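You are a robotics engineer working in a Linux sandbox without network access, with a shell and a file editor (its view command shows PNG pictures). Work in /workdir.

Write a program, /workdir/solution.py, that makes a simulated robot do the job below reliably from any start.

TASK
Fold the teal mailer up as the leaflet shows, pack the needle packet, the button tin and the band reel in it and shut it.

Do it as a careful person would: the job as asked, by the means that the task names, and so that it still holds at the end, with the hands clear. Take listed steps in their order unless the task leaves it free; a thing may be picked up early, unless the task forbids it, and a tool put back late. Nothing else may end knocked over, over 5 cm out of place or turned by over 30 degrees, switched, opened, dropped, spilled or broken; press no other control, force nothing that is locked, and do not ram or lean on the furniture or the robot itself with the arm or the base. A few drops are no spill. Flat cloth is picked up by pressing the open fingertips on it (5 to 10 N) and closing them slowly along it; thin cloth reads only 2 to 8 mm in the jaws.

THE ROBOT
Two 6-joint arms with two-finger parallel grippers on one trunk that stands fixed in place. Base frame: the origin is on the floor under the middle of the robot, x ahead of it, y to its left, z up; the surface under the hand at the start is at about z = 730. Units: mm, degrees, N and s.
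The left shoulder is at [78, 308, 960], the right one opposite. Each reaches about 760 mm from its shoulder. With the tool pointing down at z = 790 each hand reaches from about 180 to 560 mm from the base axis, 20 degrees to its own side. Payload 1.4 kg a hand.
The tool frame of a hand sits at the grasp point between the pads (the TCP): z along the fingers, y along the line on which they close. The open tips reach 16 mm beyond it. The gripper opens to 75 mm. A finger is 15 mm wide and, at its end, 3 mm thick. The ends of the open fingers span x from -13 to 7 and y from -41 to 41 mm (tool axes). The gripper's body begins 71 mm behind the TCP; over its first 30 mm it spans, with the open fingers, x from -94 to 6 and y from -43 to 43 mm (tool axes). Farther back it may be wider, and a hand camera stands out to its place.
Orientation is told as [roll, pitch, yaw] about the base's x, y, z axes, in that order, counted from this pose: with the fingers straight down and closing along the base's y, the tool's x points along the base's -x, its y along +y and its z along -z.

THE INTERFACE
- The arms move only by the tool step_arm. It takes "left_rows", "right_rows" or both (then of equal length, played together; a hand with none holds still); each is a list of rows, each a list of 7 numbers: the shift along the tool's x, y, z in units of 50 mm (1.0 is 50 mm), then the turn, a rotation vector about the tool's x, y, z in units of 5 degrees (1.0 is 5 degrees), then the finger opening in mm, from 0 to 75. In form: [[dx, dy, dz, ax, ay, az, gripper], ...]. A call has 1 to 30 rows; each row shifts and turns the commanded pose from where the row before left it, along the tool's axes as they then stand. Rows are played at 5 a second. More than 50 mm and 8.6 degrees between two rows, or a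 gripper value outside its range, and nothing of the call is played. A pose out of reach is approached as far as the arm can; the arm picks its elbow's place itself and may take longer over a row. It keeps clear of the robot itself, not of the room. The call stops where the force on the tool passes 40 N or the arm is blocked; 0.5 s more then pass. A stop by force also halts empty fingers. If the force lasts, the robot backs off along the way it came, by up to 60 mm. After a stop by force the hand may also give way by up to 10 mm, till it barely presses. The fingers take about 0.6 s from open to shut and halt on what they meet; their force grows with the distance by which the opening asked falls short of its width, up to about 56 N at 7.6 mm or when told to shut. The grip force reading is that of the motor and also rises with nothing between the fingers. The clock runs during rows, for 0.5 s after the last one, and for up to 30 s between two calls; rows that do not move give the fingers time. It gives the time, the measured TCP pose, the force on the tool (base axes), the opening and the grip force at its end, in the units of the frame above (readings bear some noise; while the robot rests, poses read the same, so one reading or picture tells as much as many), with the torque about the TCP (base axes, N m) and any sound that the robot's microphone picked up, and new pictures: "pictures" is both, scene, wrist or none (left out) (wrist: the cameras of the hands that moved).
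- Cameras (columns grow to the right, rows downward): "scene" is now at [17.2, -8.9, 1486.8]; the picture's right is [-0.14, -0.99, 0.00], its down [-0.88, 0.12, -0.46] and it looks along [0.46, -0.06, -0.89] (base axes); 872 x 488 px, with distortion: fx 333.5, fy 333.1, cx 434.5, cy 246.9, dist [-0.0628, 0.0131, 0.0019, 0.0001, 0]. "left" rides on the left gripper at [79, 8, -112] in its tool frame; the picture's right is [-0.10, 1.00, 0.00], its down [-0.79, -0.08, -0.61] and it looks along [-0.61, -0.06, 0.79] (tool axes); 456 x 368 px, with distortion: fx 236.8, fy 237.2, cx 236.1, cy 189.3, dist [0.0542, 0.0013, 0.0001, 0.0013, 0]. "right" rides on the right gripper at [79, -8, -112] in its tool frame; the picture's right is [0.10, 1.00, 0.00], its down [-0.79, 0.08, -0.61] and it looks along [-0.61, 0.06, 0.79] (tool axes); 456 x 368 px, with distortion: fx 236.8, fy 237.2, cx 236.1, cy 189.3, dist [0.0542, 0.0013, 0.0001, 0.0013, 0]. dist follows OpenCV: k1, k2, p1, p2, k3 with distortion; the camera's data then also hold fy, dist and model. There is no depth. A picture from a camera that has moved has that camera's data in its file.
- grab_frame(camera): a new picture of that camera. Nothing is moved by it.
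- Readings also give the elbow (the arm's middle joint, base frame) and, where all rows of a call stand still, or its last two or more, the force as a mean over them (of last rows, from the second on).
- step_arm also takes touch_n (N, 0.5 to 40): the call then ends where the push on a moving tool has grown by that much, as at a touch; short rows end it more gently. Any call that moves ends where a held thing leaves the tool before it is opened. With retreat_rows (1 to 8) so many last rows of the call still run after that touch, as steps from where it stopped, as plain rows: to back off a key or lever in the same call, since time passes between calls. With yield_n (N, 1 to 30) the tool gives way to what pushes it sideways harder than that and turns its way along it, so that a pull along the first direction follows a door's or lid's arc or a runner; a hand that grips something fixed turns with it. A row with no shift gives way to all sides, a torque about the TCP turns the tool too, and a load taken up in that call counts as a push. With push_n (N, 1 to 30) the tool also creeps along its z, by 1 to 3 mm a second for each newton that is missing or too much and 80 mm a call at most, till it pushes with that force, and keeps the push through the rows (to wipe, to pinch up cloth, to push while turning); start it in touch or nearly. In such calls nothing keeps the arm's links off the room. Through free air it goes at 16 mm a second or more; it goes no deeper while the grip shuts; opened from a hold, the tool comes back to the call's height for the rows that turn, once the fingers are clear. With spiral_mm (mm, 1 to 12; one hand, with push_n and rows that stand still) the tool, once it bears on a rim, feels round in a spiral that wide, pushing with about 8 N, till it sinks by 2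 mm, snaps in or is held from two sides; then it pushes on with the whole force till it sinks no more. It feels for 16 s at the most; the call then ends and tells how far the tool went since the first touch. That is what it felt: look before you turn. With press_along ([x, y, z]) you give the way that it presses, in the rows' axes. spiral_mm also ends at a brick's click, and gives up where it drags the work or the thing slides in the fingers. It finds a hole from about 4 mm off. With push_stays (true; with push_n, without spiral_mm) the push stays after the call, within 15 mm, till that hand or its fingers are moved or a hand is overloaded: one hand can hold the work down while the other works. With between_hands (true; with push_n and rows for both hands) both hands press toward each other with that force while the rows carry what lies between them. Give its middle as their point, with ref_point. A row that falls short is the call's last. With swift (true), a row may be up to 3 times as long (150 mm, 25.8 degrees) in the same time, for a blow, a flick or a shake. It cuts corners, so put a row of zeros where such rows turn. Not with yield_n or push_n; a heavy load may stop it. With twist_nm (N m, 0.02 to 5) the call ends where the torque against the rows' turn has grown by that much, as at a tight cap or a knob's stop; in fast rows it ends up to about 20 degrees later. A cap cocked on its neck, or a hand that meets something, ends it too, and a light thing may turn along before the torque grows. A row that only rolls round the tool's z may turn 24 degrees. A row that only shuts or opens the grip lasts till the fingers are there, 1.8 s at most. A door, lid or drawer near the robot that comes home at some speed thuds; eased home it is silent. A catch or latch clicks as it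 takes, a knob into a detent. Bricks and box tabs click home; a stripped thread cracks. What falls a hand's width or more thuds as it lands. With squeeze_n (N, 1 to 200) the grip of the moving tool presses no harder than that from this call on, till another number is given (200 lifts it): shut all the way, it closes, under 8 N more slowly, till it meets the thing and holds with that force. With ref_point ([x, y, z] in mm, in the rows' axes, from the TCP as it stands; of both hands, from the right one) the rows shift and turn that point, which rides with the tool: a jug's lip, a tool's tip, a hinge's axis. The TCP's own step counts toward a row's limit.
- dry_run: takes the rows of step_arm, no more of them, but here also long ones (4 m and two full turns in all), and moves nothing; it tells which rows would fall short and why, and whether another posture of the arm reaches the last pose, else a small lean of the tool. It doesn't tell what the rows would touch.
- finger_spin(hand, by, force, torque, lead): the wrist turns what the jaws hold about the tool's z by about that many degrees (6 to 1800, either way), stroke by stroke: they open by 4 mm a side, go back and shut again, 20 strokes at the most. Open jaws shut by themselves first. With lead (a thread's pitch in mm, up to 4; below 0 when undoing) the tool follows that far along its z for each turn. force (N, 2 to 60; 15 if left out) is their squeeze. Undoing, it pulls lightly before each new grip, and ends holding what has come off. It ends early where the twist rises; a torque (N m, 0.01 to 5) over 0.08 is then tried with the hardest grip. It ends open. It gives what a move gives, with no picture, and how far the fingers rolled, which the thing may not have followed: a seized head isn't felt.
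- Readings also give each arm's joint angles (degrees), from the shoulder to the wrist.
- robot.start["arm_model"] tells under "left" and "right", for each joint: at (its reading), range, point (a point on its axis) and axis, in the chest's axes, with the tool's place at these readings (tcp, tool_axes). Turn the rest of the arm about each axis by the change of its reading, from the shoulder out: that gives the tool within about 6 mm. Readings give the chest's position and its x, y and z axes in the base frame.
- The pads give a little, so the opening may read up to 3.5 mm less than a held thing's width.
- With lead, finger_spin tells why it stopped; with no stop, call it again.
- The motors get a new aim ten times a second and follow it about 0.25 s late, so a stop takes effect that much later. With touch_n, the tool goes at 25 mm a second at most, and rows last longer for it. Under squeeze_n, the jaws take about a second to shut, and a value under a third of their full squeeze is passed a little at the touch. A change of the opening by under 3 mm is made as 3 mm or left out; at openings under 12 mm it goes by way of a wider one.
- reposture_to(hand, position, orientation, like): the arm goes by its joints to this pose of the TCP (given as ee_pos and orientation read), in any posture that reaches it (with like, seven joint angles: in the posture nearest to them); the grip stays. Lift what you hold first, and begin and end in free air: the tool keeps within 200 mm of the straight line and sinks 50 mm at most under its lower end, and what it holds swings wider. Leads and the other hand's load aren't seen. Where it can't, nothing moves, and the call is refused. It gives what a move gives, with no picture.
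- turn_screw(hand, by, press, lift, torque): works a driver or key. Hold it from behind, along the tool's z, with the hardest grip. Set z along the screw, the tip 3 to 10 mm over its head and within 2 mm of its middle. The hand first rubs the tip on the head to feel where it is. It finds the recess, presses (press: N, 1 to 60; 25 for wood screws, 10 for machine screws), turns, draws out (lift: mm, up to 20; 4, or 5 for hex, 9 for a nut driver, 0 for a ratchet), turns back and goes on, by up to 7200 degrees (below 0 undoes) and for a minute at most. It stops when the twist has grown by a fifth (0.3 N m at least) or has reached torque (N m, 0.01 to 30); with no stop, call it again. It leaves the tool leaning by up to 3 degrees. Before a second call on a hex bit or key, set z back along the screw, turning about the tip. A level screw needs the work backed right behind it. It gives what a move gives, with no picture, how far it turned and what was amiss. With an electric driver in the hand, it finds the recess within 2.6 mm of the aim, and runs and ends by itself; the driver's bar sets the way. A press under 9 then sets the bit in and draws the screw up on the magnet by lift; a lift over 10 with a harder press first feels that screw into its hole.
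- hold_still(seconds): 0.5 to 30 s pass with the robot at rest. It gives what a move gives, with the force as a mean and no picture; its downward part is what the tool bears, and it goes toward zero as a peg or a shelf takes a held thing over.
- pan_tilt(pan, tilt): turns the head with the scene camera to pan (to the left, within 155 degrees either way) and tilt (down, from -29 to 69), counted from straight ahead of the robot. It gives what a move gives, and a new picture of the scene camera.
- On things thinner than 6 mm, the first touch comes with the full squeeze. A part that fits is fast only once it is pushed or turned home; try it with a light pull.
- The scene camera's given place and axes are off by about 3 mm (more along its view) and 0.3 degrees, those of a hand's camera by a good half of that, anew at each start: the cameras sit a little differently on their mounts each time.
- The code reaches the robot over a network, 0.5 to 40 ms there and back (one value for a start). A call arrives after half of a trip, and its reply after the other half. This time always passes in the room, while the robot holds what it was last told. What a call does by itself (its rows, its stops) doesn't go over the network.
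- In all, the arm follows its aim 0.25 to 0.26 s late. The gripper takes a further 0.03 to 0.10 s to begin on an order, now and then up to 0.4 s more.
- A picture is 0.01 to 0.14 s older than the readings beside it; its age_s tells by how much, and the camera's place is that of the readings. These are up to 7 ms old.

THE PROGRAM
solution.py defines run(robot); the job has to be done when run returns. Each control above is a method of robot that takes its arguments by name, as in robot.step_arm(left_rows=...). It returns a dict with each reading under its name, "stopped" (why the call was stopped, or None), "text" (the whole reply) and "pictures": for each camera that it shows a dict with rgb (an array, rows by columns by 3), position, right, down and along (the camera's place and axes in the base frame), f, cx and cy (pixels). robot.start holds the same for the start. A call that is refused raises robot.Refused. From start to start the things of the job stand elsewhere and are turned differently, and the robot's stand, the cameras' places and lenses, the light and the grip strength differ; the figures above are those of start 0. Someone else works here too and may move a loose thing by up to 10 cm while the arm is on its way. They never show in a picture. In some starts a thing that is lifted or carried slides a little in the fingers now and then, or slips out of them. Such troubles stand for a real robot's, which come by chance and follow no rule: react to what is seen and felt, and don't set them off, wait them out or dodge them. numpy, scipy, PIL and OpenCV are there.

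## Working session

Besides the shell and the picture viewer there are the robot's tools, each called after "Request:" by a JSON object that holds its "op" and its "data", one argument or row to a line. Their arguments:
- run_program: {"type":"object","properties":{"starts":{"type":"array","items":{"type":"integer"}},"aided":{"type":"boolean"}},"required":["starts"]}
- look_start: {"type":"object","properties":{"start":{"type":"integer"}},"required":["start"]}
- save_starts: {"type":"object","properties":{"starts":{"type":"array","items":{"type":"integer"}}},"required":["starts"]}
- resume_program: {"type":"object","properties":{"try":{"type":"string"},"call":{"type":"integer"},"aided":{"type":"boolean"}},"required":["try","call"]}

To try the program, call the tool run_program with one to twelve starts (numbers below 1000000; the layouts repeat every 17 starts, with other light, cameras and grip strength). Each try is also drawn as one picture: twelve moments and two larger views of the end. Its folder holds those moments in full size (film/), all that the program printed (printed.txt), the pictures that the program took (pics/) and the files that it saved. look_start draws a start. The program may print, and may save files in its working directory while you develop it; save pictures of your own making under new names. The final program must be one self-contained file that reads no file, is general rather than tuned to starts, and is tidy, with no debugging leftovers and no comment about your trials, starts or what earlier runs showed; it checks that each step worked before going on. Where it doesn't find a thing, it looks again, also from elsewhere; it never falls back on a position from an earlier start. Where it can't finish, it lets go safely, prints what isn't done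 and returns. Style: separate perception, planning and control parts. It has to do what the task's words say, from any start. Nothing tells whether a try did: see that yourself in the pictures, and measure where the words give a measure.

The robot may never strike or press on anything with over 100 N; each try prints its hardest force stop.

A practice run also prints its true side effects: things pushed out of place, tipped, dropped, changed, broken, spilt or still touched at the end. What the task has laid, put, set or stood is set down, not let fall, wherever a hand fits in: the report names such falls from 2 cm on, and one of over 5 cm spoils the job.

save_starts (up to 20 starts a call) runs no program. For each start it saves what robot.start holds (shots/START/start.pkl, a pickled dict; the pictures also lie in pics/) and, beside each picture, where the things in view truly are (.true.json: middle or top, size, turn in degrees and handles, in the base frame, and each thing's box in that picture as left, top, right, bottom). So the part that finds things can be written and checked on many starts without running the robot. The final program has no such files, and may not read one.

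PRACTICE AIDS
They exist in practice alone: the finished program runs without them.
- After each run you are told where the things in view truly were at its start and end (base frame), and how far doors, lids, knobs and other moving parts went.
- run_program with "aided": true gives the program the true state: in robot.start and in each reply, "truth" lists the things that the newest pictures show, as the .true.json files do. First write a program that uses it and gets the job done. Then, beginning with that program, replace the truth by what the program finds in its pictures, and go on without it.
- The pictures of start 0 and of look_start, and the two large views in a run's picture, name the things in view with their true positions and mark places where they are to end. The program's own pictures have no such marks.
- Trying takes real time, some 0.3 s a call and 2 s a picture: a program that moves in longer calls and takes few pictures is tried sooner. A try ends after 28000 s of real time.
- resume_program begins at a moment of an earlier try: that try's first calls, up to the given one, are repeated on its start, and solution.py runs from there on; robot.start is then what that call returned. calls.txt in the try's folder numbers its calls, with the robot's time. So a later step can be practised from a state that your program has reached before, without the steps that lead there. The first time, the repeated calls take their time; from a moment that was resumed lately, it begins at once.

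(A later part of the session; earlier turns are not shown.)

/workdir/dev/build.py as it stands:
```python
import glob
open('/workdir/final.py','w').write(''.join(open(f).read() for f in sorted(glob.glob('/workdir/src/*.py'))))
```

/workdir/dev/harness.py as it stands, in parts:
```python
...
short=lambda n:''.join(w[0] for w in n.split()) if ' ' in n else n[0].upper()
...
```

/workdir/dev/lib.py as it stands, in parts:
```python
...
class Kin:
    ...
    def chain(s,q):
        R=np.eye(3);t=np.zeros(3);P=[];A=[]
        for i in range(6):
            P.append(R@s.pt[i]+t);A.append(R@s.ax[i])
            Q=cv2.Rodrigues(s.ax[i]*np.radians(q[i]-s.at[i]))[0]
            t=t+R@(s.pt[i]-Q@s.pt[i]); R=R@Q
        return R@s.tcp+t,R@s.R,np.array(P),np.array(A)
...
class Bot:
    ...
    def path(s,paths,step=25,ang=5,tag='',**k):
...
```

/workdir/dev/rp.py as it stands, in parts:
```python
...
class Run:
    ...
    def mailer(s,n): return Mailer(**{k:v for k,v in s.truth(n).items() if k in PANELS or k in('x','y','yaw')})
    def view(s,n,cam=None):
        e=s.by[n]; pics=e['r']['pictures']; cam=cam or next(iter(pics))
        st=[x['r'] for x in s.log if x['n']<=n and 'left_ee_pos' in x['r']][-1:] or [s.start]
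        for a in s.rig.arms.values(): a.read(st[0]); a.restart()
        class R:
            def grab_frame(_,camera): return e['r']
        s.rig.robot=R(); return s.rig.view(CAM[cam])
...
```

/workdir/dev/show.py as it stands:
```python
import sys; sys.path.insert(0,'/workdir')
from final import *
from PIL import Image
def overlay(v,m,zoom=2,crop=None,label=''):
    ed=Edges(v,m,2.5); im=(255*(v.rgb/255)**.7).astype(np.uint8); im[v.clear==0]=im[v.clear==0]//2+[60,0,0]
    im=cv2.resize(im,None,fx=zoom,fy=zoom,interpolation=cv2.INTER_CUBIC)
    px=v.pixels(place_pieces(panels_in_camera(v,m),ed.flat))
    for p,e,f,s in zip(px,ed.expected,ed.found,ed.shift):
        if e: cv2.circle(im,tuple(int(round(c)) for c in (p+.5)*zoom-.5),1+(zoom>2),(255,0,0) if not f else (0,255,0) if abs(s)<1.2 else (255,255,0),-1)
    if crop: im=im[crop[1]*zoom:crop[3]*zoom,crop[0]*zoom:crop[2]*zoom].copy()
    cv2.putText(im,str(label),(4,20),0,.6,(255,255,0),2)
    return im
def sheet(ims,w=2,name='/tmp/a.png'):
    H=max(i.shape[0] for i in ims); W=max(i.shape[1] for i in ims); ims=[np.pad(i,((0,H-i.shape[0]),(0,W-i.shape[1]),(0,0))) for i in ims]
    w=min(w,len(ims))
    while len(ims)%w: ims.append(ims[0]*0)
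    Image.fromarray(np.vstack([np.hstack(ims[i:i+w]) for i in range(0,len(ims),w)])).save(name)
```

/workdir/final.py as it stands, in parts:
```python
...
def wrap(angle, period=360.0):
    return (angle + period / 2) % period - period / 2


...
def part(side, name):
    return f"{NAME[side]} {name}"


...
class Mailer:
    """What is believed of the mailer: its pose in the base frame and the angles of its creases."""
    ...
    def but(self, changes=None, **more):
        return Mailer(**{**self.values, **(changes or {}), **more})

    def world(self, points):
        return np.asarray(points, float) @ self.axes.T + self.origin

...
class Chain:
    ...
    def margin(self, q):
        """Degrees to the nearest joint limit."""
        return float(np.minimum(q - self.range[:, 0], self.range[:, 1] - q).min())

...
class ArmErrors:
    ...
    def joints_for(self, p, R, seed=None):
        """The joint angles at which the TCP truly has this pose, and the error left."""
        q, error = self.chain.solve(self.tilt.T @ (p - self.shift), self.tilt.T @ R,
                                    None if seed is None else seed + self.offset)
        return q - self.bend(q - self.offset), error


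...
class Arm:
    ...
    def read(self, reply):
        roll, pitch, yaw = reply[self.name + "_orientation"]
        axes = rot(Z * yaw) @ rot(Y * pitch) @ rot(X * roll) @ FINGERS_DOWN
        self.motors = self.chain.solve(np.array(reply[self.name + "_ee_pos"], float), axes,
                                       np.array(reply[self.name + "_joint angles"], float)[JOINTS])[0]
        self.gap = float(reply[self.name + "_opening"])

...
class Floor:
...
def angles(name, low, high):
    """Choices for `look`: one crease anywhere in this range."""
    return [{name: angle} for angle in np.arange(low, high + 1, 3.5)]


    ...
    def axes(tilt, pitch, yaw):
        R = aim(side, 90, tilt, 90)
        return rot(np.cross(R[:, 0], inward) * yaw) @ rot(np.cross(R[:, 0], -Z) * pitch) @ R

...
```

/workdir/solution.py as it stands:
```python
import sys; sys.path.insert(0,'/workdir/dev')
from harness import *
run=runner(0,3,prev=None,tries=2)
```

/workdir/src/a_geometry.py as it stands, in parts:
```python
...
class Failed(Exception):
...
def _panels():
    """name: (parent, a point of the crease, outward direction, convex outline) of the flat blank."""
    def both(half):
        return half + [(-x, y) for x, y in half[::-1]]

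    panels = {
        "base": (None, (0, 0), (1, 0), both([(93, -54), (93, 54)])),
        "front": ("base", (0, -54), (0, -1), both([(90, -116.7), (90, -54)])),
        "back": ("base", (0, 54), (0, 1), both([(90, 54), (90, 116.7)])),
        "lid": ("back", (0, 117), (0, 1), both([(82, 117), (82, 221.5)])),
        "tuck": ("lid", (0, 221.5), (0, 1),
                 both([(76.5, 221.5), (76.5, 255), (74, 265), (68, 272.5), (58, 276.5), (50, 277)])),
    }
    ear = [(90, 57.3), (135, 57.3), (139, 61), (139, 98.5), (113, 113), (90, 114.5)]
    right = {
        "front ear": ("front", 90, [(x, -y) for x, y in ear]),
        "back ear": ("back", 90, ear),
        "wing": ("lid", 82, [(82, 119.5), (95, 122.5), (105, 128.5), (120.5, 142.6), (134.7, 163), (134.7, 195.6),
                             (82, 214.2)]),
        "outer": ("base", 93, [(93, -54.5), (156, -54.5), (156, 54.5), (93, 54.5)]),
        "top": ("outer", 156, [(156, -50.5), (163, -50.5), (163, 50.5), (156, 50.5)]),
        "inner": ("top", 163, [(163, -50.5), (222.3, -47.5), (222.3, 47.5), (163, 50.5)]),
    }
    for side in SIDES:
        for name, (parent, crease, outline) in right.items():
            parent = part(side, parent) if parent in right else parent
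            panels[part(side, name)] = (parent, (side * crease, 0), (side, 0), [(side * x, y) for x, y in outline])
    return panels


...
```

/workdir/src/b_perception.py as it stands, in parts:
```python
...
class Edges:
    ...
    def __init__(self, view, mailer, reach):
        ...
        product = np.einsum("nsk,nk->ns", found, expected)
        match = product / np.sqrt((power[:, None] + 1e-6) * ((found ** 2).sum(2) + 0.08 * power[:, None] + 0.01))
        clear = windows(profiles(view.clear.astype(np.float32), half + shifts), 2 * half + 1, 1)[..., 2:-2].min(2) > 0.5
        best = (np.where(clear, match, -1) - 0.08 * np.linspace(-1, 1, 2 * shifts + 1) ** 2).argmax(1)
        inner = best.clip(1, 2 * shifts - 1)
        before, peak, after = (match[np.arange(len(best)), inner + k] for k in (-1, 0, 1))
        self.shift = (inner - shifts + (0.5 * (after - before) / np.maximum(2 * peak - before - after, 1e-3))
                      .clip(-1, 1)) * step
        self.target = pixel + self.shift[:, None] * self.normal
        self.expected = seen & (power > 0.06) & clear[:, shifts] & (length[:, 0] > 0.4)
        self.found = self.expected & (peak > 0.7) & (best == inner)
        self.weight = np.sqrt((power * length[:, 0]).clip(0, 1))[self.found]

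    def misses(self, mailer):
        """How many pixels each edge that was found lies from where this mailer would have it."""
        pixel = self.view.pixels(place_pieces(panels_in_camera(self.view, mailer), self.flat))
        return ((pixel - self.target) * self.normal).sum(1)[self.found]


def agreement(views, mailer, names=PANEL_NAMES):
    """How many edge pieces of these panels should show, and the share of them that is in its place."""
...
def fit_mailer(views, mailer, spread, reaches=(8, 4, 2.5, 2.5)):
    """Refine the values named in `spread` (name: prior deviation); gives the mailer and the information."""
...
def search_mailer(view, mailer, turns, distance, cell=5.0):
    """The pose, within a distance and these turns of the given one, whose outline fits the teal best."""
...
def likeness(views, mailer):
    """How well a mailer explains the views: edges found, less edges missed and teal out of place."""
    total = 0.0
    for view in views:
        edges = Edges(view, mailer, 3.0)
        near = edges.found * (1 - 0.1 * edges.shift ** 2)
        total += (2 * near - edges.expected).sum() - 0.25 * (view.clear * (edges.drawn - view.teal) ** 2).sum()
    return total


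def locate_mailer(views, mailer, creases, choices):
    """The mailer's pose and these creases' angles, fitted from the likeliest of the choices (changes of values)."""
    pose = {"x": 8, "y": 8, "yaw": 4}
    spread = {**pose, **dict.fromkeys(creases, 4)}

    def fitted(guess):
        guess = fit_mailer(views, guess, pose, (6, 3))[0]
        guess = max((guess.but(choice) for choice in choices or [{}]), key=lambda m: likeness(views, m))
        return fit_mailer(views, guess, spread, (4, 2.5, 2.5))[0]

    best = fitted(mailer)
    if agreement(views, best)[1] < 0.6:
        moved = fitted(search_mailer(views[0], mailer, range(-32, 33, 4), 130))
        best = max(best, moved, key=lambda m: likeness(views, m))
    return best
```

```bash
cd /workdir && python3 - <<'E'
import sys; sys.path.insert(0,'/workdir/dev')
from rp import *
r=Run('067_start14'); rig=r.rig; a=rig.arms[1]
for x,y,yaw in((410,0,-90),(440,0,-90),(410,0,-105),(410,0,-75)):
  m=rig.mailer=Mailer(x=x,y=y,yaw=yaw); print(x,y,yaw)
  for roll in(0,180):
    for tilt in(70,80,90,100,110,120):
        s=''
        for t in range(0,131,10):
            R=rot(X*t)@aim(1,90,tilt,roll); p=on({'back':90,'tuck':t},'tuck',55,245); Rw=m.axes@R; best=-99
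            for seed in(None,np.array([10,40,110,-40,30,60.]),np.array([10,40,110,40,30,-60.])):
                q,e=a.errors.joints_for(m.world(p)-Rw[:,2]*16,Rw,seed); q=wrap(q)
                if e<1: best=max(best,a.chain.margin(q))
            s+=f'{best:4.0f}'
        if roll==0 or x==410 and yaw==-90: print(f'  {roll:3} {tilt:3}',s)
E
```

```text
410 0 -90
    0  70   20  22  24  26  28  30  32  17   3 -11 -22 -30 -37 -42
    0  80   10  12  13  15  16  17  18  15   4  -6 -14 -21 -27 -31
    0  90    5   6   6   6   6   7   7   5   2  -0  -2  -3  -4 -11
    0 100  -38 -44 -51 -57 -64 -71 -79 -24 -11  -5 -12 -25 -28 -28
    0 110  -55 -24 -22 -21 -20 -18 -17 -73 -61 -48 -15 -17  -2   7
    0 120  -35 -33 -32 -30 -29 -28 -88 -80 -71 -60 -47 -25 -18  -4
  180  70    6   7   8  10  13  15  18  21  14   4  -5 -14 -22 -30
  180  80  -10  -7  -3   1   5  10  14  14  15  10   3  -3 -10 -16
  180  90  -47 -48 -43 -33 -23 -13  -3   5   5   5   5   5   5   5
  180 100  -17 -16 -15 -13 -12 -10  -9  -7  -6  -4  -6  -0   1   3
  180 110  -51 -25 -23 -21 -51 -17 -16 -14 -14 -13 -99 -99 -25  -1
  180 120  -50 -47 -23 -46 -27 -25 -24 -23 -22 -99 -99 -99 -99 -99
440 0 -90
    0  70   19  21  23  25  27  29  30  22   8  -5 -15 -24 -31 -36
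    0  80   10  11  13  14  15  16  17  18   9   0  -8 -15 -21 -25
    0  90    5   5   5   5   6   6   6   6   6   5   4   3  -1 -11
    0 100  -34 -40 -47 -54 -61 -68 -20 -15  -6  -5  -8 -16 -21 -22
    0 110  -25 -24 -22 -21 -20 -19 -18 -83 -72 -58 -16 -16 -11   4
    0 120  -34 -33 -32 -30 -29 -28 -99 -99 -99 -99 -99 -26 -31 -14
410 0 -105
    0  70   30  34  39  36  30  26  19   6  -8 -19 -29 -36 -42 -45
    0  80   24  27  29  32  27  19  10   1  -8 -16 -23 -28 -32 -35
    0  90   14  13  11   8   5   2  -2  -5  -9 -12 -14 -16 -16 -17
    0 100  -22 -24 -25 -26 -26 -25 -22 -18 -13  -6   1  -2 -17 -30
    0 110  -45 -49 -53 -56 -58 -60 -61 -58 -46  -0 -23 -46 -59 -56
    0 120  -59 -63 -67 -72 -77 -83 -90 -15 -12 -11  -7 -14 -21 -23
410 0 -75
    0  70    9  16  16  15  15  15  14  14  14  -0 -17 -30 -41 -48
    0  80   -6   6   4   3   3   4   3   2   2   2 -19 -37 -10 -11
    0  90   -8  -8  -8  -8  -9  -9  -9  -9  -9  -9  -9 -47  -9 -12
    0 100  -15 -73 -80 -87 -91 -84 -78 -71 -65 -59 -53 -47 -41 -35
    0 110  -24 -25 -68 -99 -99 -99 -99 -99 -99 -99 -99 -99 -99 -99
    0 120  -34 -35 -99 -99 -99 -99 -99 -99 -99 -99 -99 -99 -99 -99
```

```bash
cd /workdir && sed -e 's/ \(lo\|lt\|ro\|rt\|li\|ri\|lfe\|rfe\|lbe\|rbe\|lw\|rw\)=-\?[0-9]*//g' runs/058_start14/out.txt | cut -c1-110 | tail -n +7 | paste - - - - | sed -e 's/  */ /g' | cut -c1-260 | head -16; echo;  sed -e 's/ \(lo\|lt\|ro\|rt\|li\|ri\|lfe\|rfe\|lbe\|rbe\)=-\?[0-9]*//g' runs/059_start14/out.txt | cut -c1-110 | sed -e 's/  */ /g' | tr '\n' '|' | sed 's/|#/\n#/g' | sed -n '4,40p'
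```

```text
#271 r tip [ 39.7 64.1 212.8] err [ 1.7 1.4 -1.6] F [-0.9 0.1 -1.4] o 0.0	 [1. 1. 2.] -1.0 tilt 1 B=89 F=89 Lid=1 Tk=2	#272 r tip [ 39.6 53.1 211.3] err [ 1.6 -4.9 -4. ] F [-0.4 -2.4 -0.7] o 0.0	#272 l tip [-70.9 62.8 100.9] err [-1.9 2.7 -4.6] F [-0.2 2.3 -9.
 [0. 0. 6.] -2.0 tilt 5 B=89 F=89 Lid=7 Tk=9	 t 3 r 43 Fcmd 3 moved 11.1 [-0.4 -2.4 -0.7] [-0. -2.5 -0.1] [1.6, 0.2, -1.9]	#273 r tip [ 39.5 50.5 211.2] err [ 1.5 4. -1.3] F [-0.4 -2.5 -1.1] o 0.0	#273 l tip [-70.5 61.9 100.8] err [-1.4 1.8 -4.6] F [-0.3 1.3 -
 [-1. -1. 6.] -2.0 tilt 4 B=89 F=89 Lid=7 Tk=10	 t 16 r 39 Fcmd 2.0 moved 2.5 [-0.4 -2.5 -1.1] [ 0. -2.7 -0.6] [2.2, -0.8, 0.4]	#274 r tip [ 39.2 48.3 210.5] err [ 1.1 4.4 -1.8] F [-0.9 -3.2 -1.9] o 0.0	#274 l tip [-70.6 62.3 100.8] err [-1.6 2.3 -4.7] F [-0.4
 [-1. -1. 6.] -2.0 tilt 5 B=89 F=89 Lid=8 Tk=11	 t 17 r 39 Fcmd 3.1 moved 2.3 [-0.9 -3.2 -1.9] [-0.5 -3.3 -1.3] [4.3, -0.2, -0.3]	#275 r tip [ 39.5 44.2 209.7] err [ 1.5 2.6 -1.6] F [-0.6 -4.2 -1.8] o 0.0	#275 l tip [-70.7 62.3 100.6] err [-1.6 2.2 -4.9] F [-0
 [-1. -1. 6.] -3.0 tilt 5 B=89 F=89 Lid=9 Tk=12	 t 19 r 38 Fcmd 4.2 moved 4.1 [-0.6 -4.2 -1.8] [-0.2 -4.4 -1.2] [5.2, -0.1, 1.1]	#276 r tip [ 40.1 41.5 209.1] err [ 2.1 3.9 -1.3] F [-1.3 -4.6 -2.4] o 0.0	#276 l tip [-70.1 62.6 100.6] err [-1. 2.5 -4.9] F [-0.7
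 [-2. -2. 7.] -3.0 tilt 5 B=89 F=89 Lid=10 Tk=14	 t 21 r 37 Fcmd 4.8 moved 2.8 [-1.3 -4.6 -2.4] [-0.9 -4.7 -1.8] [8.5, -0.3, 1.4]	#277 r tip [ 39.9 36.8 207.2] err [ 1.9 2. -2.3] F [-0.8 -5.4 -2.6] o 0.0	#277 l tip [-70. 63.6 100.6] err [-0.9 3.5 -4.9] F [-1.1
 [-2. -2. 7.] -3.0 tilt 6 B=89 F=89 Lid=11 Tk=20	 t 24 r 37 Fcmd 5.8 moved 5.1 [-0.8 -5.4 -2.6] [-0.4 -5.6 -2. ] [8.0, 0.2, 1.5]	#278 r tip [ 40. 31.3 204.4] err [ 2. 1.2 -2.3] F [-0.9 -5.2 -3.1] o 0.0	#278 l tip [-70. 63.6 100.6] err [-0.9 3.5 -4.9] F [-1.1 4
 [-2. -2. 7.] -3.0 tilt 6 B=89 F=89 Lid=11 Tk=29	 t 31 r 34 Fcmd 6.1 moved 6.2 [-0.9 -5.2 -3.1] [-0.5 -5.3 -2.5] [7.7, -0.2, 2.0]	#279 r tip [ 39.7 24.9 199.4] err [ 1.7 0.2 -3.5] F [-0.4 -4.7 -3.4] o 0.0	#279 l tip [-69.8 63.6 100.5] err [-0.7 3.6 -5. ] F [-1
 [-2. -2. 8.] -3.0 tilt 7 B=89 F=89 Lid=12 Tk=40	 t 40 r 31 Fcmd 6.1 moved 8.1 [-0.4 -4.7 -3.4] [ 0. -4.8 -2.8] [7.6, 0.2, 2.9]	#280 r tip [ 39.5 22. 194.7] err [ 1.5 3.2 -1.9] F [-0.6 -3.6 -4.2] o 0.0	#280 l tip [-69.8 63.8 100.4] err [-0.7 3.8 -5.1] F [-1.1 
 [-1. -1. 8.] -3.0 tilt 7 B=89 F=89 Lid=12 Tk=50	 t 52 r 28 Fcmd 5.5 moved 5.5 [-0.6 -3.6 -4.2] [-0.2 -3.8 -3.6] [5.2, 0.9, 4.0]	#281 r tip [ 41.5 16.8 187.6] err [ 3.5 0.3 -3.2] F [-1.2 -2.5 -4.8] o 0.0	#281 l tip [-69.8 63.8 100.3] err [-0.7 3.7 -5.2] F [-1.
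 [-1. -1. 8.] -3.0 tilt 7 B=89 F=89 Lid=12 Tk=64	 t 62 r 25 Fcmd 5.6 moved 8.7 [-1.2 -2.5 -4.8] [-0.7 -2.7 -4.1] [5.1, 0.4, 4.1]	#282 r tip [ 40.2 13.3 180.3] err [ 2.2 0.8 -2.2] F [-0.7 -1.2 -4.3] o 0.0	#282 l tip [-69.6 63.4 100.5] err [-0.5 3.3 -5. ] F [-1.
 [-1. -1. 7.] -3.0 tilt 6 B=89 F=89 Lid=10 Tk=76	 t 76 r 23 Fcmd 4.8 moved 7.9 [-0.7 -1.2 -4.3] [-0.2 -1.4 -3.6] [1.8, 0.4, 4.2]	#283 r tip [ 40. 12.4 174.4] err [ 2. 2.5 -0.1] F [-1.3 -0.3 -4.7] o 0.0	#283 l tip [-69.8 62.6 100.6] err [-0.8 2.6 -4.9] F [-0.7 
 [0. 0. 6.] -2.0 tilt 5 B=89 F=89 Lid=8 Tk=86	 t 87 r 25 Fcmd 4.2 moved 5.9 [-1.3 -0.3 -4.7] [-0.5 -0.5 -3.7] [3.1, -0.3, 4.0]	#284 r tip [ 41.4 10. 161.6] err [ 3.4 0.2 -6.6] F [-1.6 0.4 -5. ] o 0.0	#284 l tip [-69.8 62.2 100.5] err [-0.7 2.2 -5. ] F [-0.9 -1
 [-0. 1. 6.] -2.0 tilt 5 B=89 Lid=8 Tk=102	 t 94 r 28 Fcmd 4.2 moved 12.6 [-1.6 0.4 -5. ] [-0.4 0.2 -3.4] [-0.4, 0.6, 4.6]	#285 r tip [ 40.2 11.7 153.1] err [ 2.2 2.5 -1.8] F [-1.6 1. -4. ] o 0.0	#285 l tip [-70.1 60.9 100.1] err [-1. 0.9 -5.4] F [-0.9 -2.1 -9
 [1. 2. 5.] -1.0 tilt 4 B=89 Lid=7 Tk=112	 t 110 r 32 Fcmd 3.2 moved 8.5 [-1.6 1. -4. ] [-0.5 0.8 -2.4] [0.1, -0.2, 3.8]		

#289 r tip [162. 75.8 123.9] err [0.1 1.8 0.7] F [0.5 0.3 0.9] o 0.0
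#290 r tip [118.7 73. 111.7] err [ 1.7 -1. -1.5] F [-1.2 0.1 -0. ] o 0.0
#291 r tip [120.4 51. 112.3] err [-0.3 1.6 -1.3] F [ 0.1 -1.6 0.5] o 0.0| [0. 0. 2.] -2.0 tilt 0 B=90 Lid=1 rw=13 Tk=66| u 14.5 F 1.9
#292 r tip [117.6 40.2 113.5] err [ 1.3 3.5 -0.4] F [-1.7 -2.1 -0. ] o 0.0| [ 0. -1. 2.] -3.0 tilt 0 B=90 Lid=1 rw=26 Tk=66| u 31.0 F 2.6
#293 r tip [109.1 26.5 115.5] err [-0.4 -1.3 1.5] F [-2.7 -1.4 -0.8] o 0.0| [ 0. -1. 2.] -3.0 tilt 0 B=90 Lid=1 rw=50 Tk=66| u 54.5 F 2.5
#294 r tip [ 95.3 17.9 116. ] err [-0.7 -1.3 1.9] F [-3.9 0.5 -1.1] o 0.0| [0. 0. 2.] -2.0 tilt 0 Lid=1 rw=76 Tk=66| u 78.0 F 3.0
#295 r tip [ 78.8 16.2 116.6] err [-1.4 -0.4 2.5] F [-4. 1.3 -1.4] o 0.0| [0. 0. 2.] -2.0 tilt 0 Lid=1 rw=100 Tk=66| u 102.0 F 3.0
#296 r tip [ 63.9 22. 115. ] err [-0.4 1.2 0.9] F [-3.2 1.8 -0.8] o 0.0| [-0. 1. 2.] -2.0 tilt 0 Lid=1 rw=122 Tk=66| u 125.5 F 2.2
#297 r tip [ 54.3 32.5 112.1] err [ 2.5 1.7 -1.8] F [-3.9 3. -0.6] o 0.0| [1. 2. 2.] -1.0 tilt 0 Lid=1 rw=142 Tk=66| u 147.0 F 3.2| [1. 2. 2.] -1.0 tilt 0 Lid=1 rw=142 Tk=66
#300 r tip [100.4 21.1 113.1] err [ 0.3 0.1 -1. ] F [ 1.2 -1.1 0.3] o 0.0
#301 r tip [160. 20.8 123.4] err [-0. -0.2 -0.7] F [1. 0.2 1.1] o 0.0| [-0. 2. 2.] -1.0 tilt 0 B=90 Lid=1 rw=84 Tk=66
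#302 r tip [166.5 15.5 169.5] err [ 1.5 0.5 -0.5] F [-1.2 0.1 -0.1] o 49.6
#303 r tip [116. 11.4 192. ] err [ 1.1 0.8 -2.1] F [-1.3 1. 1.1] o 49.6
#304 r tip [ 51.4 33.2 179.2] err [ 1.4 -0.6 -2.6] F [-3.3 2.8 -0.6] o 49.6| [-0. 2. 2.] -1.0 tilt 0 B=90 F=90 Lid=1 rw=84 Tk=66
#305 r tip [ 50.5 33.6 178.7] err [ 0.5 -0.2 -3.1] F [-1.4 1.1 0.2] o 2.1
#306 r tip [ 50.9 33.9 176.6] err [ 0.9 0.2 -5.2] F [-1.4 0.9 -5.1] o 2.1| [-0. 2. 2.] -1.0 tilt 0 B=90 F=90 Lid=1 rw=84 Tk=62
#307 l tip [-69. 59.3 103.7] err [ 0. -0.8 -1.8] F [-0. -0.1 -0.8] o 2.1
#308 l tip [-177.2 58.9 141. ] err [-0. -1.1 -3.8] F [-0.3 0.5 -0.4] o 49.8| [-0. 2. 2.] -1.0 tilt 0 B=90 rw=84 Tk=62
#310 l tip [-162.7 73.3 120.4] err [-0.8 -0.7 -2.7] F [ 0.2 -0.1 -0.3] o 0.0
#311 l tip [-116.7 73.6 108.7] err [ 0.3 -0.4 -4.4] F [0.7 0.7 0.2] o 0.0
#312 l tip [-119.9 49.6 108.7] err [ 0.8 0.3 -4.8] F [-0.4 -1.8 0.6] o 0.0| [-0.8 -5. 1. ] 1.0 tilt 0 B=90 lw=10 rw=84 Tk=62| u 16.5 F 2.0
#313 l tip [-117.8 40.1 109.5] err [-2.1 4.5 -4.3] F [ 2.2 -2.1 0. ] o 0.0| [-1.8 -7.1 1. ] 2.0 tilt 0 B=90 lw=23 Lid=-1 rw=84 Tk=63| u 31.0 F 2.8
#314 l tip [-110.7 29.1 111.1] err [-1.2 1.3 -2.9] F [ 3.9 -0.6 -0.4] o 0.0| [-1.7 -8.1 2. ] 2.0 tilt 0 B=90 lw=48 Lid=-1 rw=84 Tk=63| u 50.5 F 3.1
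#315 l tip [-95.6 15.3 110.9] err [ 2.9 -5. -3.2] F [3. 0.7 0. ] o 0.0| [-1.7 -8.1 2. ] 2.0 tilt 0 B=90 F=90 lw=85 Lid=-1 rw=84 Tk=63| u 79.0 F 2.1
#316 l tip [-77.5 12.6 110.5] err [ 2. -4.1 -3.7] F [ 1.9 0.8 -0.5] o 0.0| [-0.8 -6. 2. ] 1.0 tilt 1 B=90 F=90 lw=110 Lid=-1 rw=84 Tk=64| u 103.5 F 0.8
#317 l tip [-64.5 15.6 106.8] err [-1.1 -5.7 -7.3] F [ 2.8 2.1 -0.8] o 0.0| [-0.8 -6. 3. ] 0.0 tilt 1 B=90 F=90 lw=126 rw=84 Tk=64| u 121.0 F 2.2
#318 l tip [-55.2 28. 110.4] err [-1.4 -0.5 -3.5] F [ 3. 2.5 -0.4] o 0.0| [ 1.1 -3. 4. ] -1.0 tilt 3 B=90 F=90 lw=141 rw=84 Tk=64| u 141.0 F 2.5
#319 l tip [-51.9 33.3 110.7] err [-0.8 1.7 -3.2] F [2.1 2.3 0. ] o 0.0| [ 1.1 -3. 4. ] -1.0 tilt 3 B=90 F=90 lw=150 rw=84 Tk=64| u 150.5 F 1.9| [ 1.1 -3. 4. ] -1.0 tilt 3 B=90 F=90 lw=150 rw=84 Tk=64
#322 l tip [-101.1 20.1 111.1] err [-1.1 -0.9 -3. ] F [0.1 0.2 0.4] o 0.0
#323 l tip [-160.7 19. 119.9] err [-0.6 -2. -4.1] F [-0.8 -0.2 1.1] o 0.0| [ 1.1 -3. 4. ] -1.0 tilt 3 B=90 lw=89 rw=84 Tk=64
#324 r tip [ 50.7 35. 178.4] err [ 1.2 2.4 -3.4] F [-2. 1.1 -0.7] o 2.1
#325 r tip [119.3 10.6 197.5] err [-0.1 1.6 2.5] F [ 2.8 -2.3 1.3] o 40.0| [ 0. -1. 1.] 0.0 tilt 0 lw=89 rw=84 Tk=63|
```

```bash
cd /workdir && tail -n +3 runs/057_start14/solution.py | head -8 | cut -c1-200; sed -e 's/ \(lo\|lt\|ro\|rt\|li\|ri\|lfe\|rfe\|lbe\|rbe\)=-\?[0-9]*//g' runs/057_start14/out.txt | cut -c1-110 | sed -e 's/  */ /g' | tr '\n' '|' | sed 's/|#/\n#/g' | sed -n '1,20p'
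```

```text
def main(b):
    b.A=dict(BOX)
    b.go('right',(V(1,170,0,170),Ts(1,60,50,0),0),step=30,ang=7)
    tuck2(b,1); wing(b,1)
    b.go('right',(V(1,165,15,170),Ts(1,80,60,70),50),step=30,ang=7)
    tuck_hold(b,1)
    wing_free(b,-1); b.look('scene',True)
    wing(b,-1); tuck_free(b,1); b.look('scene',True)
#266 r tip [170.3 -1.2 167.5] err [ 0.3 -1.2 -2.6] F [ 1.3 -1.3 2.4] o 0.0
#267 r tip [ 39.6 79.4 207.8] err [ 1.6 -1.3 -0.8] F [-0.9 0.3 -1. ] o 0.0
#268 r tip [ 41. 53. 208.9] err [ 3. 0.6 -5.6] F [-0.9 -2.8 -0.8] o 0.0
#268 l tip [-65.6 62.3 114. ] err [-2.6 2.2 -5.5] F [ 1. 2.8 -8.8] o 2.2| [ 0. -1. 6.] -2.0 tilt 5 B=89 F=89 Lid=7 Tk=11| u 24.5 F 2.8 sh [-1.7 8.6 -0. ] tip [ 41. 53. 208.9] r 42.0
#269 r tip [ 40.8 48.7 208.4] err [4.6 9.6 2. ] F [-2.4 -2.7 -3.5] o 0.0
#269 l tip [-65.6 61.4 114.1] err [-2.5 1.3 -5.4] F [ 1.2 2.3 -8.8] o 2.2| [-1. -1. 6.] -2.0 tilt 5 B=89 F=89 Lid=7 Tk=13| u 28.0 F 3.9 sh [-1.7 6.8 -0. ] tip [ 40.8 48.7 208.4] r 42.0
#270 r tip [ 41.1 46.1 207.1] err [ 4.8 11. 2.4] F [-2.1 -3.7 -4.5] o 0.0
#270 l tip [-65.7 61.4 114. ] err [-2.6 1.3 -5.5] F [ 1.3 3.1 -8.8] o 2.2| [-1. -1. 6.] -2.0 tilt 5 B=89 F=89 Lid=7 Tk=14| u 32.0 F 5.3 sh [-1.8 6.7 -0. ] tip [ 41.1 46.1 207.1] r 42.0
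#271 r tip [ 41.1 44.8 204.9] err [ 4.9 12.2 2.3] F [-1.7 -4.8 -4.8] o 0.0
#271 l tip [-65.3 62.6 114. ] err [-2.3 2.5 -5.5] F [ 0.6 3.4 -8.6] o 2.2| [-1. -1. 7.] -2.0 tilt 6 B=89 F=89 Lid=9 Tk=16| u 38.0 F 6.5 sh [-1.5 9.1 -0. ] tip [ 41.1 44.8 204.9] r 42.0
#272 r tip [ 41. 44. 200.6] err [ 4.4 12.3 1.5] F [-1.3 -5.1 -5.9] o 0.0
#272 l tip [-65.4 62.1 114.1] err [-2.4 2. -5.4] F [ 1.1 4.2 -8.6] o 2.2| [-1. -1. 6.] -2.0 tilt 5 B=89 F=89 Lid=8 Tk=18| u 41.0 F 7.5 sh [-1.6 8.2 -0. ] tip [ 41. 44. 200.6] r 38.0
#273 r tip [ 40.9 42.3 197.5] err [ 4.4 13.1 0.1] F [-1.7 -5.1 -6.8] o 0.0
#273 l tip [-65. 63.1 113.7] err [-2. 3. -5.8] F [ 0.4 3.7 -8.6] o 2.2| [-1. -1. 7.] -2.0 tilt 6 B=89 F=89 Lid=10 Tk=22| u 48.5 F 8.1 sh [-1.2 10.1 -0. ] tip [ 40.9 42.3 197.5] r 38.0
#274 r tip [ 41.5 44.3 192.1] err [ 4.6 16.6 -0.3] F [-0.9 -5.3 -7.2] o 0.0
#274 l tip [-64.9 62.9 113.8] err [-1.9 2.8 -5.7] F [ 0.2 2.9 -8.6] o 2.2| [-1. -1. 7.] -3.0 tilt 6 B=89 F=89 Lid=10 Tk=23| u 51.5 F 8.6 sh [-1.1 9.8 -0. ] tip [ 41.5 44.3 192.1] r 32.0
#275 r tip [ 42.1 45.2 188.4] err [ 5.2 19. -1.9] F [-0.8 -5.4 -7.3] o 0.0
#275 l tip [-65. 62.2 113.8] err [-2. 2.2 -5.7] F [ 0.5 3. -8.6] o 2.2| [-1. -1. 6.] -3.0 tilt 5 B=89 F=89 Lid=9 Tk=22| u 53.5 F 8.7 sh [-1.1 8.4 -0. ] tip [ 42.1 45.2 188.4] r 28.0
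#276 r tip [ 43.2 45.4 186.3] err [ 6.3 21.3 -2.6] F [-1.1 -5.4 -7.5] o 0.0
#276 l tip [-64.6 60.2 114.2] err [-1.5 0.2 -5.3] F [ 0.8 3.4 -8.5] o 2.2| [-1. -1. 4.] -3.0 tilt 3 B=89 F=89 Lid=6 Tk=22| u 50.0 F 8.9 sh [-0.7 4.5 0. ] tip [ 43.2 45.4 186.3] r 24.0
```

```bash
cd /workdir && python3 - <<'E'
p='src/b_perception.py'; s=open(p).read()
old=s[s.index('def locate_mailer'):]
new='''def locate_mailer(views, mailer, creases, scans):
    """The mailer's pose and these creases' angles.

    Each scan is a list of changes to the angles; the likeliest change of each is where the fit begins.
    """
    pose = {"x": 8, "y": 8, "yaw": 4}
    spread = {**pose, **dict.fromkeys([*creases, *(name for scan in scans for name in scan[0])], 4)}

    def fitted(guess):
        guess = fit_mailer(views, guess, pose, (6, 3))[0]
        for scan in scans:
            guess = max((guess.but(change) for change in scan), key=lambda m: likeness(views, m))
        return fit_mailer(views, guess, spread, (4, 2.5, 2.5))[0]

    best = fitted(mailer)
    if agreement(views, best)[1] < 0.6:
        moved = fitted(search_mailer(views[0], mailer, range(-32, 33, 4), 130))
        best = max(best, moved, key=lambda m: likeness(views, m))
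    return best
'''
s=s.replace(old,new); open(p,'w').write(s)
E
python3 dev/build.py; cat > dev/t3.py <<'E'
import sys,time; sys.path.insert(0,'/workdir/dev')
from rp import *
def wall(w,lo,hi): return [{w:a,part(-1,w+' ear'):e,part(1,w+' ear'):e} for a in np.arange(lo,hi+1,3.5) for e in ((0,-15,-30) if a>70 else (0,))]
for name,ns in(('067_start14',(235,254,354,382)),('067_start1',(257,282,308,414)),('067_start0',(198,223,250)),('067_start2',(224,249,383))):
    r=Run(name)
    for n in ns:
        t=r.mailer(n); m=t.but({'front':0,'left front ear':0,'right front ear':0},x=t['x']+3,y=t['y']-3); v=r.view(n); t0=time.time()
        e=locate_mailer([v],m,['back'],[wall('front',0,105)])
        print(name,n,(e.origin-t.origin)[:2],' '.join(f'{harness.short(k)}={e[k]:.0f}/{t[k]:.0f}' for k in('front','left front ear','right front ear','back')),np.round(agreement([v],e),2),round(time.time()-t0,1))
E
python3 dev/t3.py
```

```text
067_start14 235 [ 0.3 -1.6] F=33/32 lfe=-1/1 rfe=-1/0 B=80/79 [248.    0.7] 0.5
067_start14 254 [ 0.4 -1. ] F=35/34 lfe=1/1 rfe=-1/0 B=79/79 [368.    0.7] 0.5
067_start14 354 [ 2.  -1.2] F=84/86 lfe=-11/-10 rfe=-10/-10 B=79/78 [423.    0.8] 0.5
067_start14 382 [ 2.2 -0.8] F=90/91 lfe=-25/-26 rfe=-25/-26 B=79/78 [421.    0.8] 0.6
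067_start1 257 [2.5 2.8] F=51/50 lfe=2/0 rfe=2/1 B=82/81 [239.    0.7] 0.5
067_start1 282 [3.5 1.5] F=90/91 lfe=-27/-28 rfe=-26/-28 B=81/80 [420.    0.8] 0.5
067_start1 308 [3.6 2.2] F=93/94 lfe=-32/-34 rfe=-31/-34 B=81/80 [425.    0.8] 0.6
067_start1 414 [3.8 2.3] F=95/96 lfe=-38/-40 rfe=-37/-40 B=81/80 [425.    0.8] 0.6
067_start0 198 [-1.8 -1. ] F=47/45 lfe=-1/1 rfe=-1/-1 B=85/84 [257.    0.8] 0.5
067_start0 223 [-0.2 -1. ] F=89/89 lfe=-19/-19 rfe=-19/-19 B=85/84 [422.    0.8] 0.6
067_start0 250 [ 0.1 -1. ] F=93/93 lfe=-31/-32 rfe=-32/-32 B=85/84 [422.    0.8] 0.6
067_start2 224 [-0.3  0.8] F=45/44 lfe=1/0 rfe=-0/1 B=84/83 [260.    0.8] 0.6
067_start2 249 [0.4 0.6] F=89/89 lfe=-21/-21 rfe=-20/-21 B=84/83 [416.    0.8] 0.6
067_start2 383 [0.3 0.5] F=95/96 lfe=-40/-40 rfe=-39/-40 B=84/83 [422.    0.8] 0.6
```

```bash
cd /workdir && cat > dev/t4.py <<'E'
import sys,time; sys.path.insert(0,'/workdir/dev')
from rp import *
def sc(n,lo,hi): return [{n:a} for a in np.arange(lo,hi+1,3.5)]
def flap(s,o,t,i): return {part(s,'outer'):o,part(s,'top'):t,part(s,'inner'):i}
def fscan(s): return [flap(s,*v) for v in [(a,0,0) for a in range(0,61,5)]+[(o,t,i) for o in(40,50,60,70) for t in(15,35,55) for i in(15,40,62)]+[(90,81,98)]]
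EARS={part(s,w+' ear'):88 for s in SIDES for w in('front','back')}
W={'front':89,'back':89}
def test(name,n,base,creases,scans,ims=None):
    r=Run(name+'_start14','067_start14'); t=Mailer(**{**W,**base,**r.mailer(n).values}); v=r.view(n,'scene')
    m=t.but({k:0 for s in scans for k in s[0]},x=t['x']+3,y=t['y']-3); e=locate_mailer([v],m,creases,scans)
    print(name,n,(e.origin-t.origin)[:2],round(e.yaw-t.yaw,1),' '.join(f'{harness.short(k)}={e[k]:.0f}/{t[k]:.0f}' for k in [*creases,*(k for s in scans for k in s[0])]),np.round(agreement([v],e),2))
    ims is not None and ims.append(overlay(v,e,3,(340,150,530,330),n))
ims=[]
def last(name,k=1): return [e['n'] for e in pickle.load(open(f'/workdir/runs/{name}_start14/log.pkl','rb'))['log'] if 'scene' in e['r'].get('pictures',{})][-k]
es=[sc(k,-40,110) for k in EARS]
B={**EARS,**flap(1,90,81,98),**flap(-1,90,81,98)}
test('046',148,EARS,['back','front'],es,ims)
test('048',last('048'),EARS,['back'],[fscan(-1)],ims)
test('053',last('053'),{**EARS,**flap(-1,90,81,98)},['back'],[fscan(1),fscan(-1)],ims)
test('054',last('054'),B,['back'],[fscan(1),fscan(-1)],ims)
ws=[sc('tuck',0,90),sc('left wing',-10,110),sc('right wing',-10,110)]
test('059',last('059'),B,['lid'],ws,ims)
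test('062',344,B,['lid'],ws,ims)
S={**B,'left wing':89,'right wing':89}
ls=[[{'lid':a,'tuck':t} for a in np.arange(0,93,3.5) for t in(65,75,88)]]
test('060',last('060'),S,[],ls,ims)
test('065',last('065'),S,[],ls,ims)
sheet(ims,4)
E
python3 dev/t4.py
```

```text
046 148 [1.1 0.3] -0.3 B=79/79 F=90/90 lfe=26/89 lbe=-40/16 rfe=88/88 rbe=-1/-1 [272.    0.8]
048 183 [2.1 0.4] -0.6 B=88/88 lo=30/50 lt=0/55 li=0/41 [257.    0.8]
053 270 [ 1.9 -0.9] 0.4 B=90/89 ro=45/52 rt=0/54 ri=0/63 lo=89/90 lt=82/82 li=98/98 [258.    0.8]
054 259 [ 2.3 -1.2] -0.1 B=90/89 ro=92/90 rt=81/81 ri=98/98 lo=89/90 lt=82/82 li=98/98 [277.    0.8]
059 326 [ 2.7 -0.6] -0.2 L=-0/0 T=36/63 lw=91/89 rw=86/84 [449.    0.8]
062 344 [ 2.2 -0.5] -0.4 L=0/0 T=36/62 lw=91/89 rw=90/89 [470.    0.8]
060 336 [ 2.5 -0.2] -0.7 L=8/6 T=65/67 [200.    0.9]
065 367 [1.4 0.4] -0.3 L=81/91 T=86/88 [340.    0.4]
```

View /tmp/a.png

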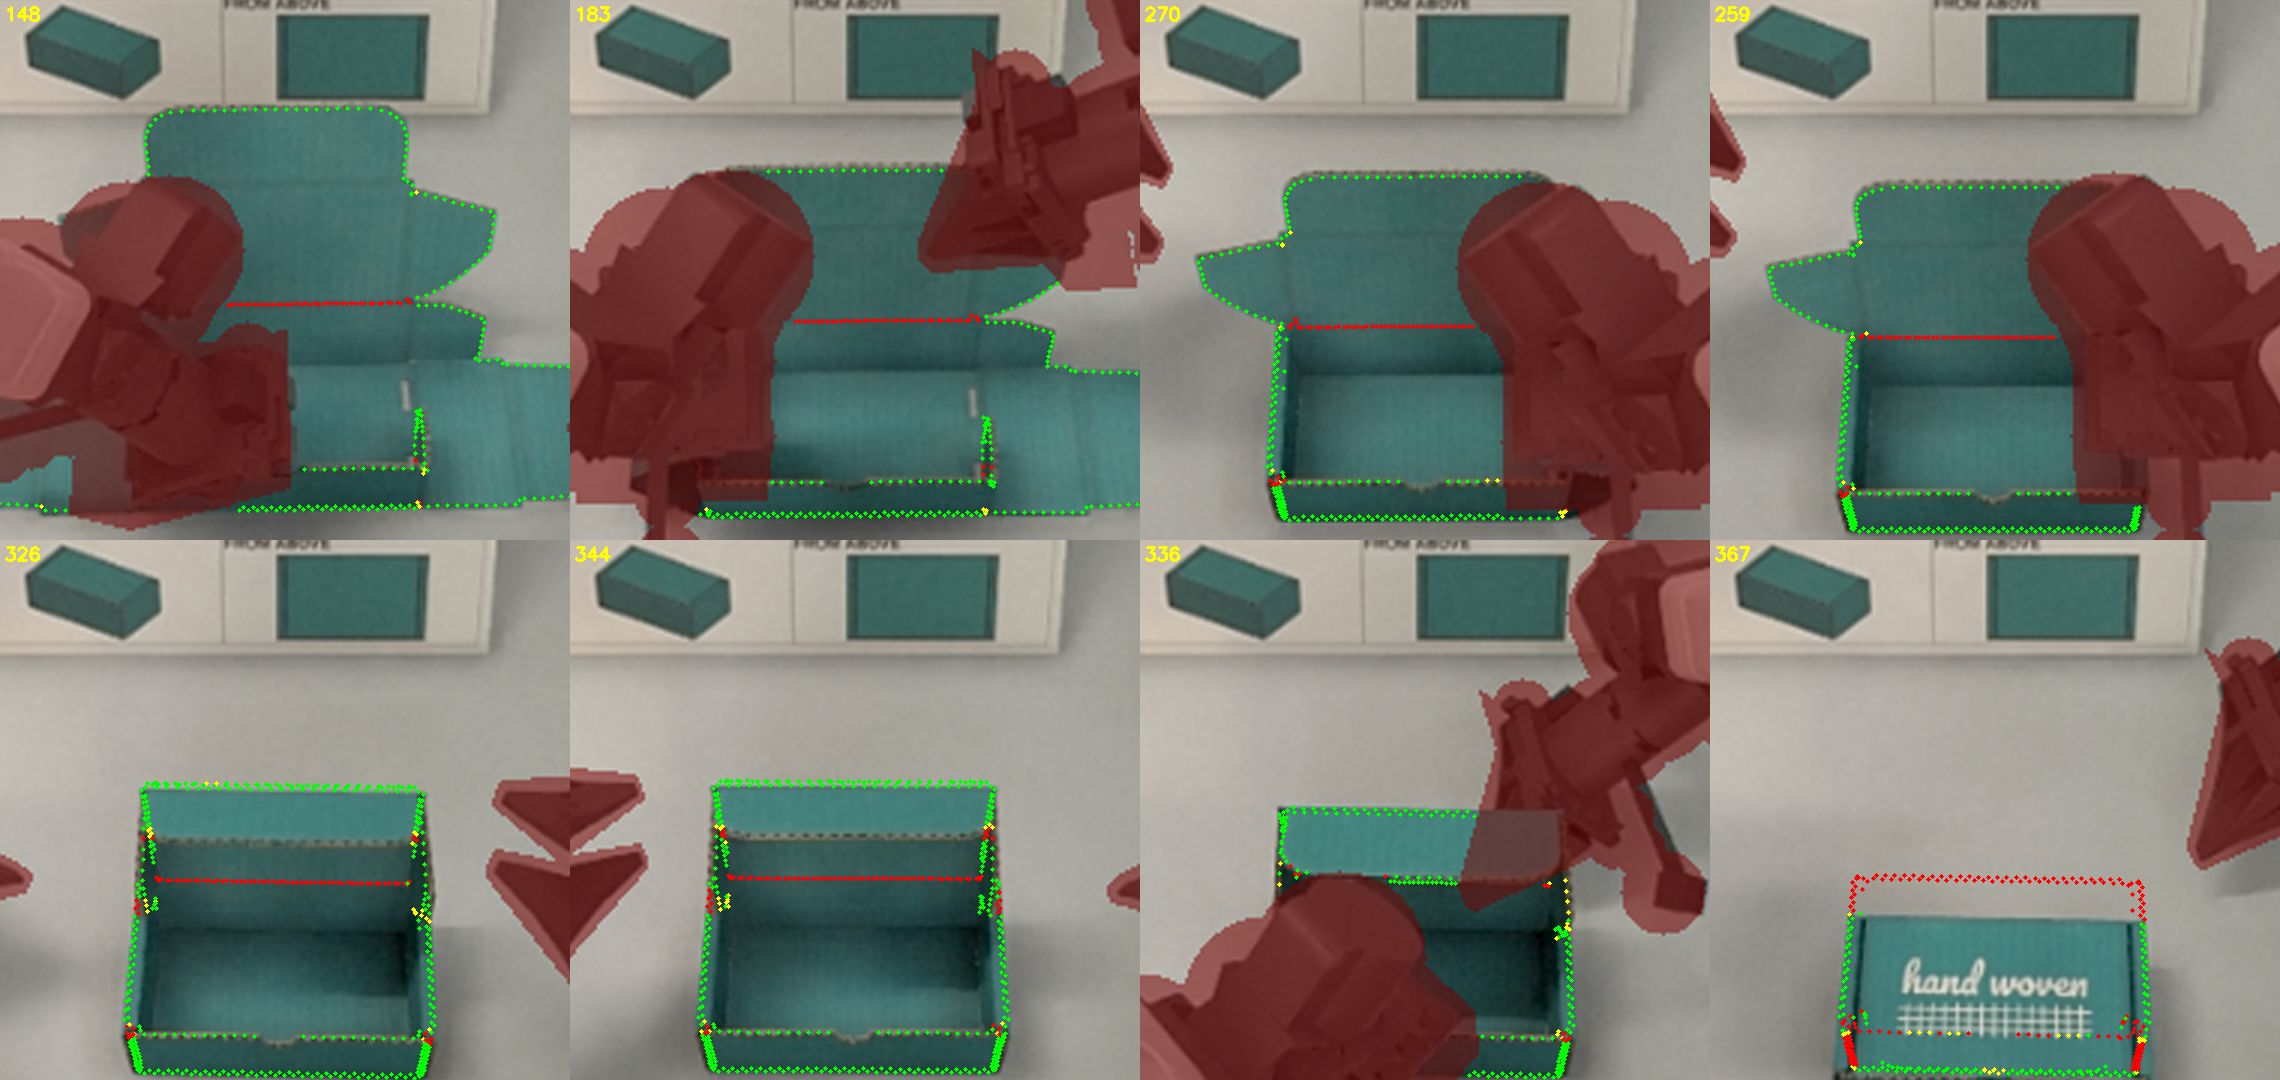

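```bash
cd /workdir && python3 - <<'E'
p='src/b_perception.py'; s=open(p).read()
s=s.replace('''        near = edges.found * (1 - 0.1 * edges.shift ** 2)
        total += (2 * near - edges.expected).sum() - 0.25 * (view.clear * (edges.drawn - view.teal) ** 2).sum()
''','''        near = edges.found * (1 - 0.1 * edges.shift ** 2)
        total += (2 * near - edges.expected) @ edges.share() - 0.5 * (view.clear * (edges.drawn - view.teal) ** 2).sum()
''')
s=s.replace('''        self.target = pixel + self.shift[:, None] * self.normal
''','''        self.target, self.length = pixel + self.shift[:, None] * self.normal, 2 * length[:, 0]
''')
s=s.replace('''    def misses(self, mailer):''','''    def share(self):
        """The pixels of edge that each piece stands for; pieces that fall on one another share theirs."""
        target, length, share = self.target[self.expected], self.length[self.expected], np.zeros(len(self.length))
        width = np.maximum(length, 2.0)[:, None]
        crowd = np.exp(-0.5 * ((target[:, None] - target) ** 2).sum(2) / width ** 2) @ length / (2.5 * width[:, 0])
        share[self.expected] = length / np.maximum(crowd, 1)
        return share

    def misses(self, mailer):''')
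open(p,'w').write(s)
p='src/a_geometry.py'; s=open(p).read()
s=s.replace('both([(90, 54), (90, 116.7)])','both([(90, 54), (90, 117)])')
open(p,'w').write(s)
p='dev/t4.py'; s=open(p).read()
s=s.replace("m=t.but({k:0 for s in scans for k in s[0]},","m=t.but({k:90*(n==367) for s in scans for k in s[0]},")
open(p,'w').write(s)
E
python3 dev/build.py; python3 dev/t4.py | tail -4; python3 dev/t3.py | cut -c1-80
```

```text
059 326 [ 2.6 -0.7] -0.3 L=3/0 T=61/63 lw=91/89 rw=86/84 [390.    0.9]
062 344 [ 2.2 -0.5] -0.2 L=2/0 T=60/62 lw=91/89 rw=90/89 [417.    0.9]
060 336 [ 3.4 -0.3] -0.9 L=8/6 T=66/67 [196.    0.9]
065 367 [-28.2   1.5] -0.3 L=83/91 T=91/88 [344.   1.]
067_start14 235 [ 0.3 -1.6] F=33/32 lfe=-1/1 rfe=-1/0 B=80/79 [213.    0.8] 0.8
067_start14 254 [ 0.4 -1. ] F=35/34 lfe=1/1 rfe=-1/0 B=79/79 [313.    0.8] 0.8
067_start14 354 [ 2.  -1.2] F=84/86 lfe=-11/-10 rfe=-10/-10 B=79/78 [370.    0.9
067_start14 382 [ 2.2 -0.8] F=90/91 lfe=-25/-26 rfe=-25/-26 B=79/78 [365.    0.9
067_start1 257 [2.5 2.8] F=51/50 lfe=2/0 rfe=2/1 B=82/81 [201.    0.8] 0.8
067_start1 282 [3.5 1.5] F=90/91 lfe=-27/-28 rfe=-26/-28 B=81/80 [363.   1.] 0.9
067_start1 308 [3.7 2.2] F=93/94 lfe=-32/-34 rfe=-31/-34 B=81/80 [368.    0.9] 0
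067_start1 414 [3.9 2.3] F=95/96 lfe=-38/-40 rfe=-37/-40 B=81/80 [368.    0.9] 0
067_start0 198 [-1.9 -1. ] F=47/45 lfe=-1/1 rfe=-1/-1 B=85/84 [220.    0.9] 0.8
067_start0 223 [-0.2 -1. ] F=89/89 lfe=-19/-19 rfe=-19/-19 B=85/84 [365.   1.] 1
067_start0 250 [ 0.1 -1. ] F=93/93 lfe=-31/-32 rfe=-32/-32 B=85/84 [367.   1.] 0
067_start2 224 [-0.3  0.8] F=45/44 lfe=1/0 rfe=-0/1 B=84/83 [223.    0.9] 0.7
067_start2 249 [0.4 0.6] F=89/89 lfe=-21/-21 rfe=-20/-21 B=84/83 [362.   1.] 0.9
067_start2 383 [0.3 0.5] F=95/96 lfe=-40/-40 rfe=-39/-40 B=84/83 [366.   1.] 1.0
```

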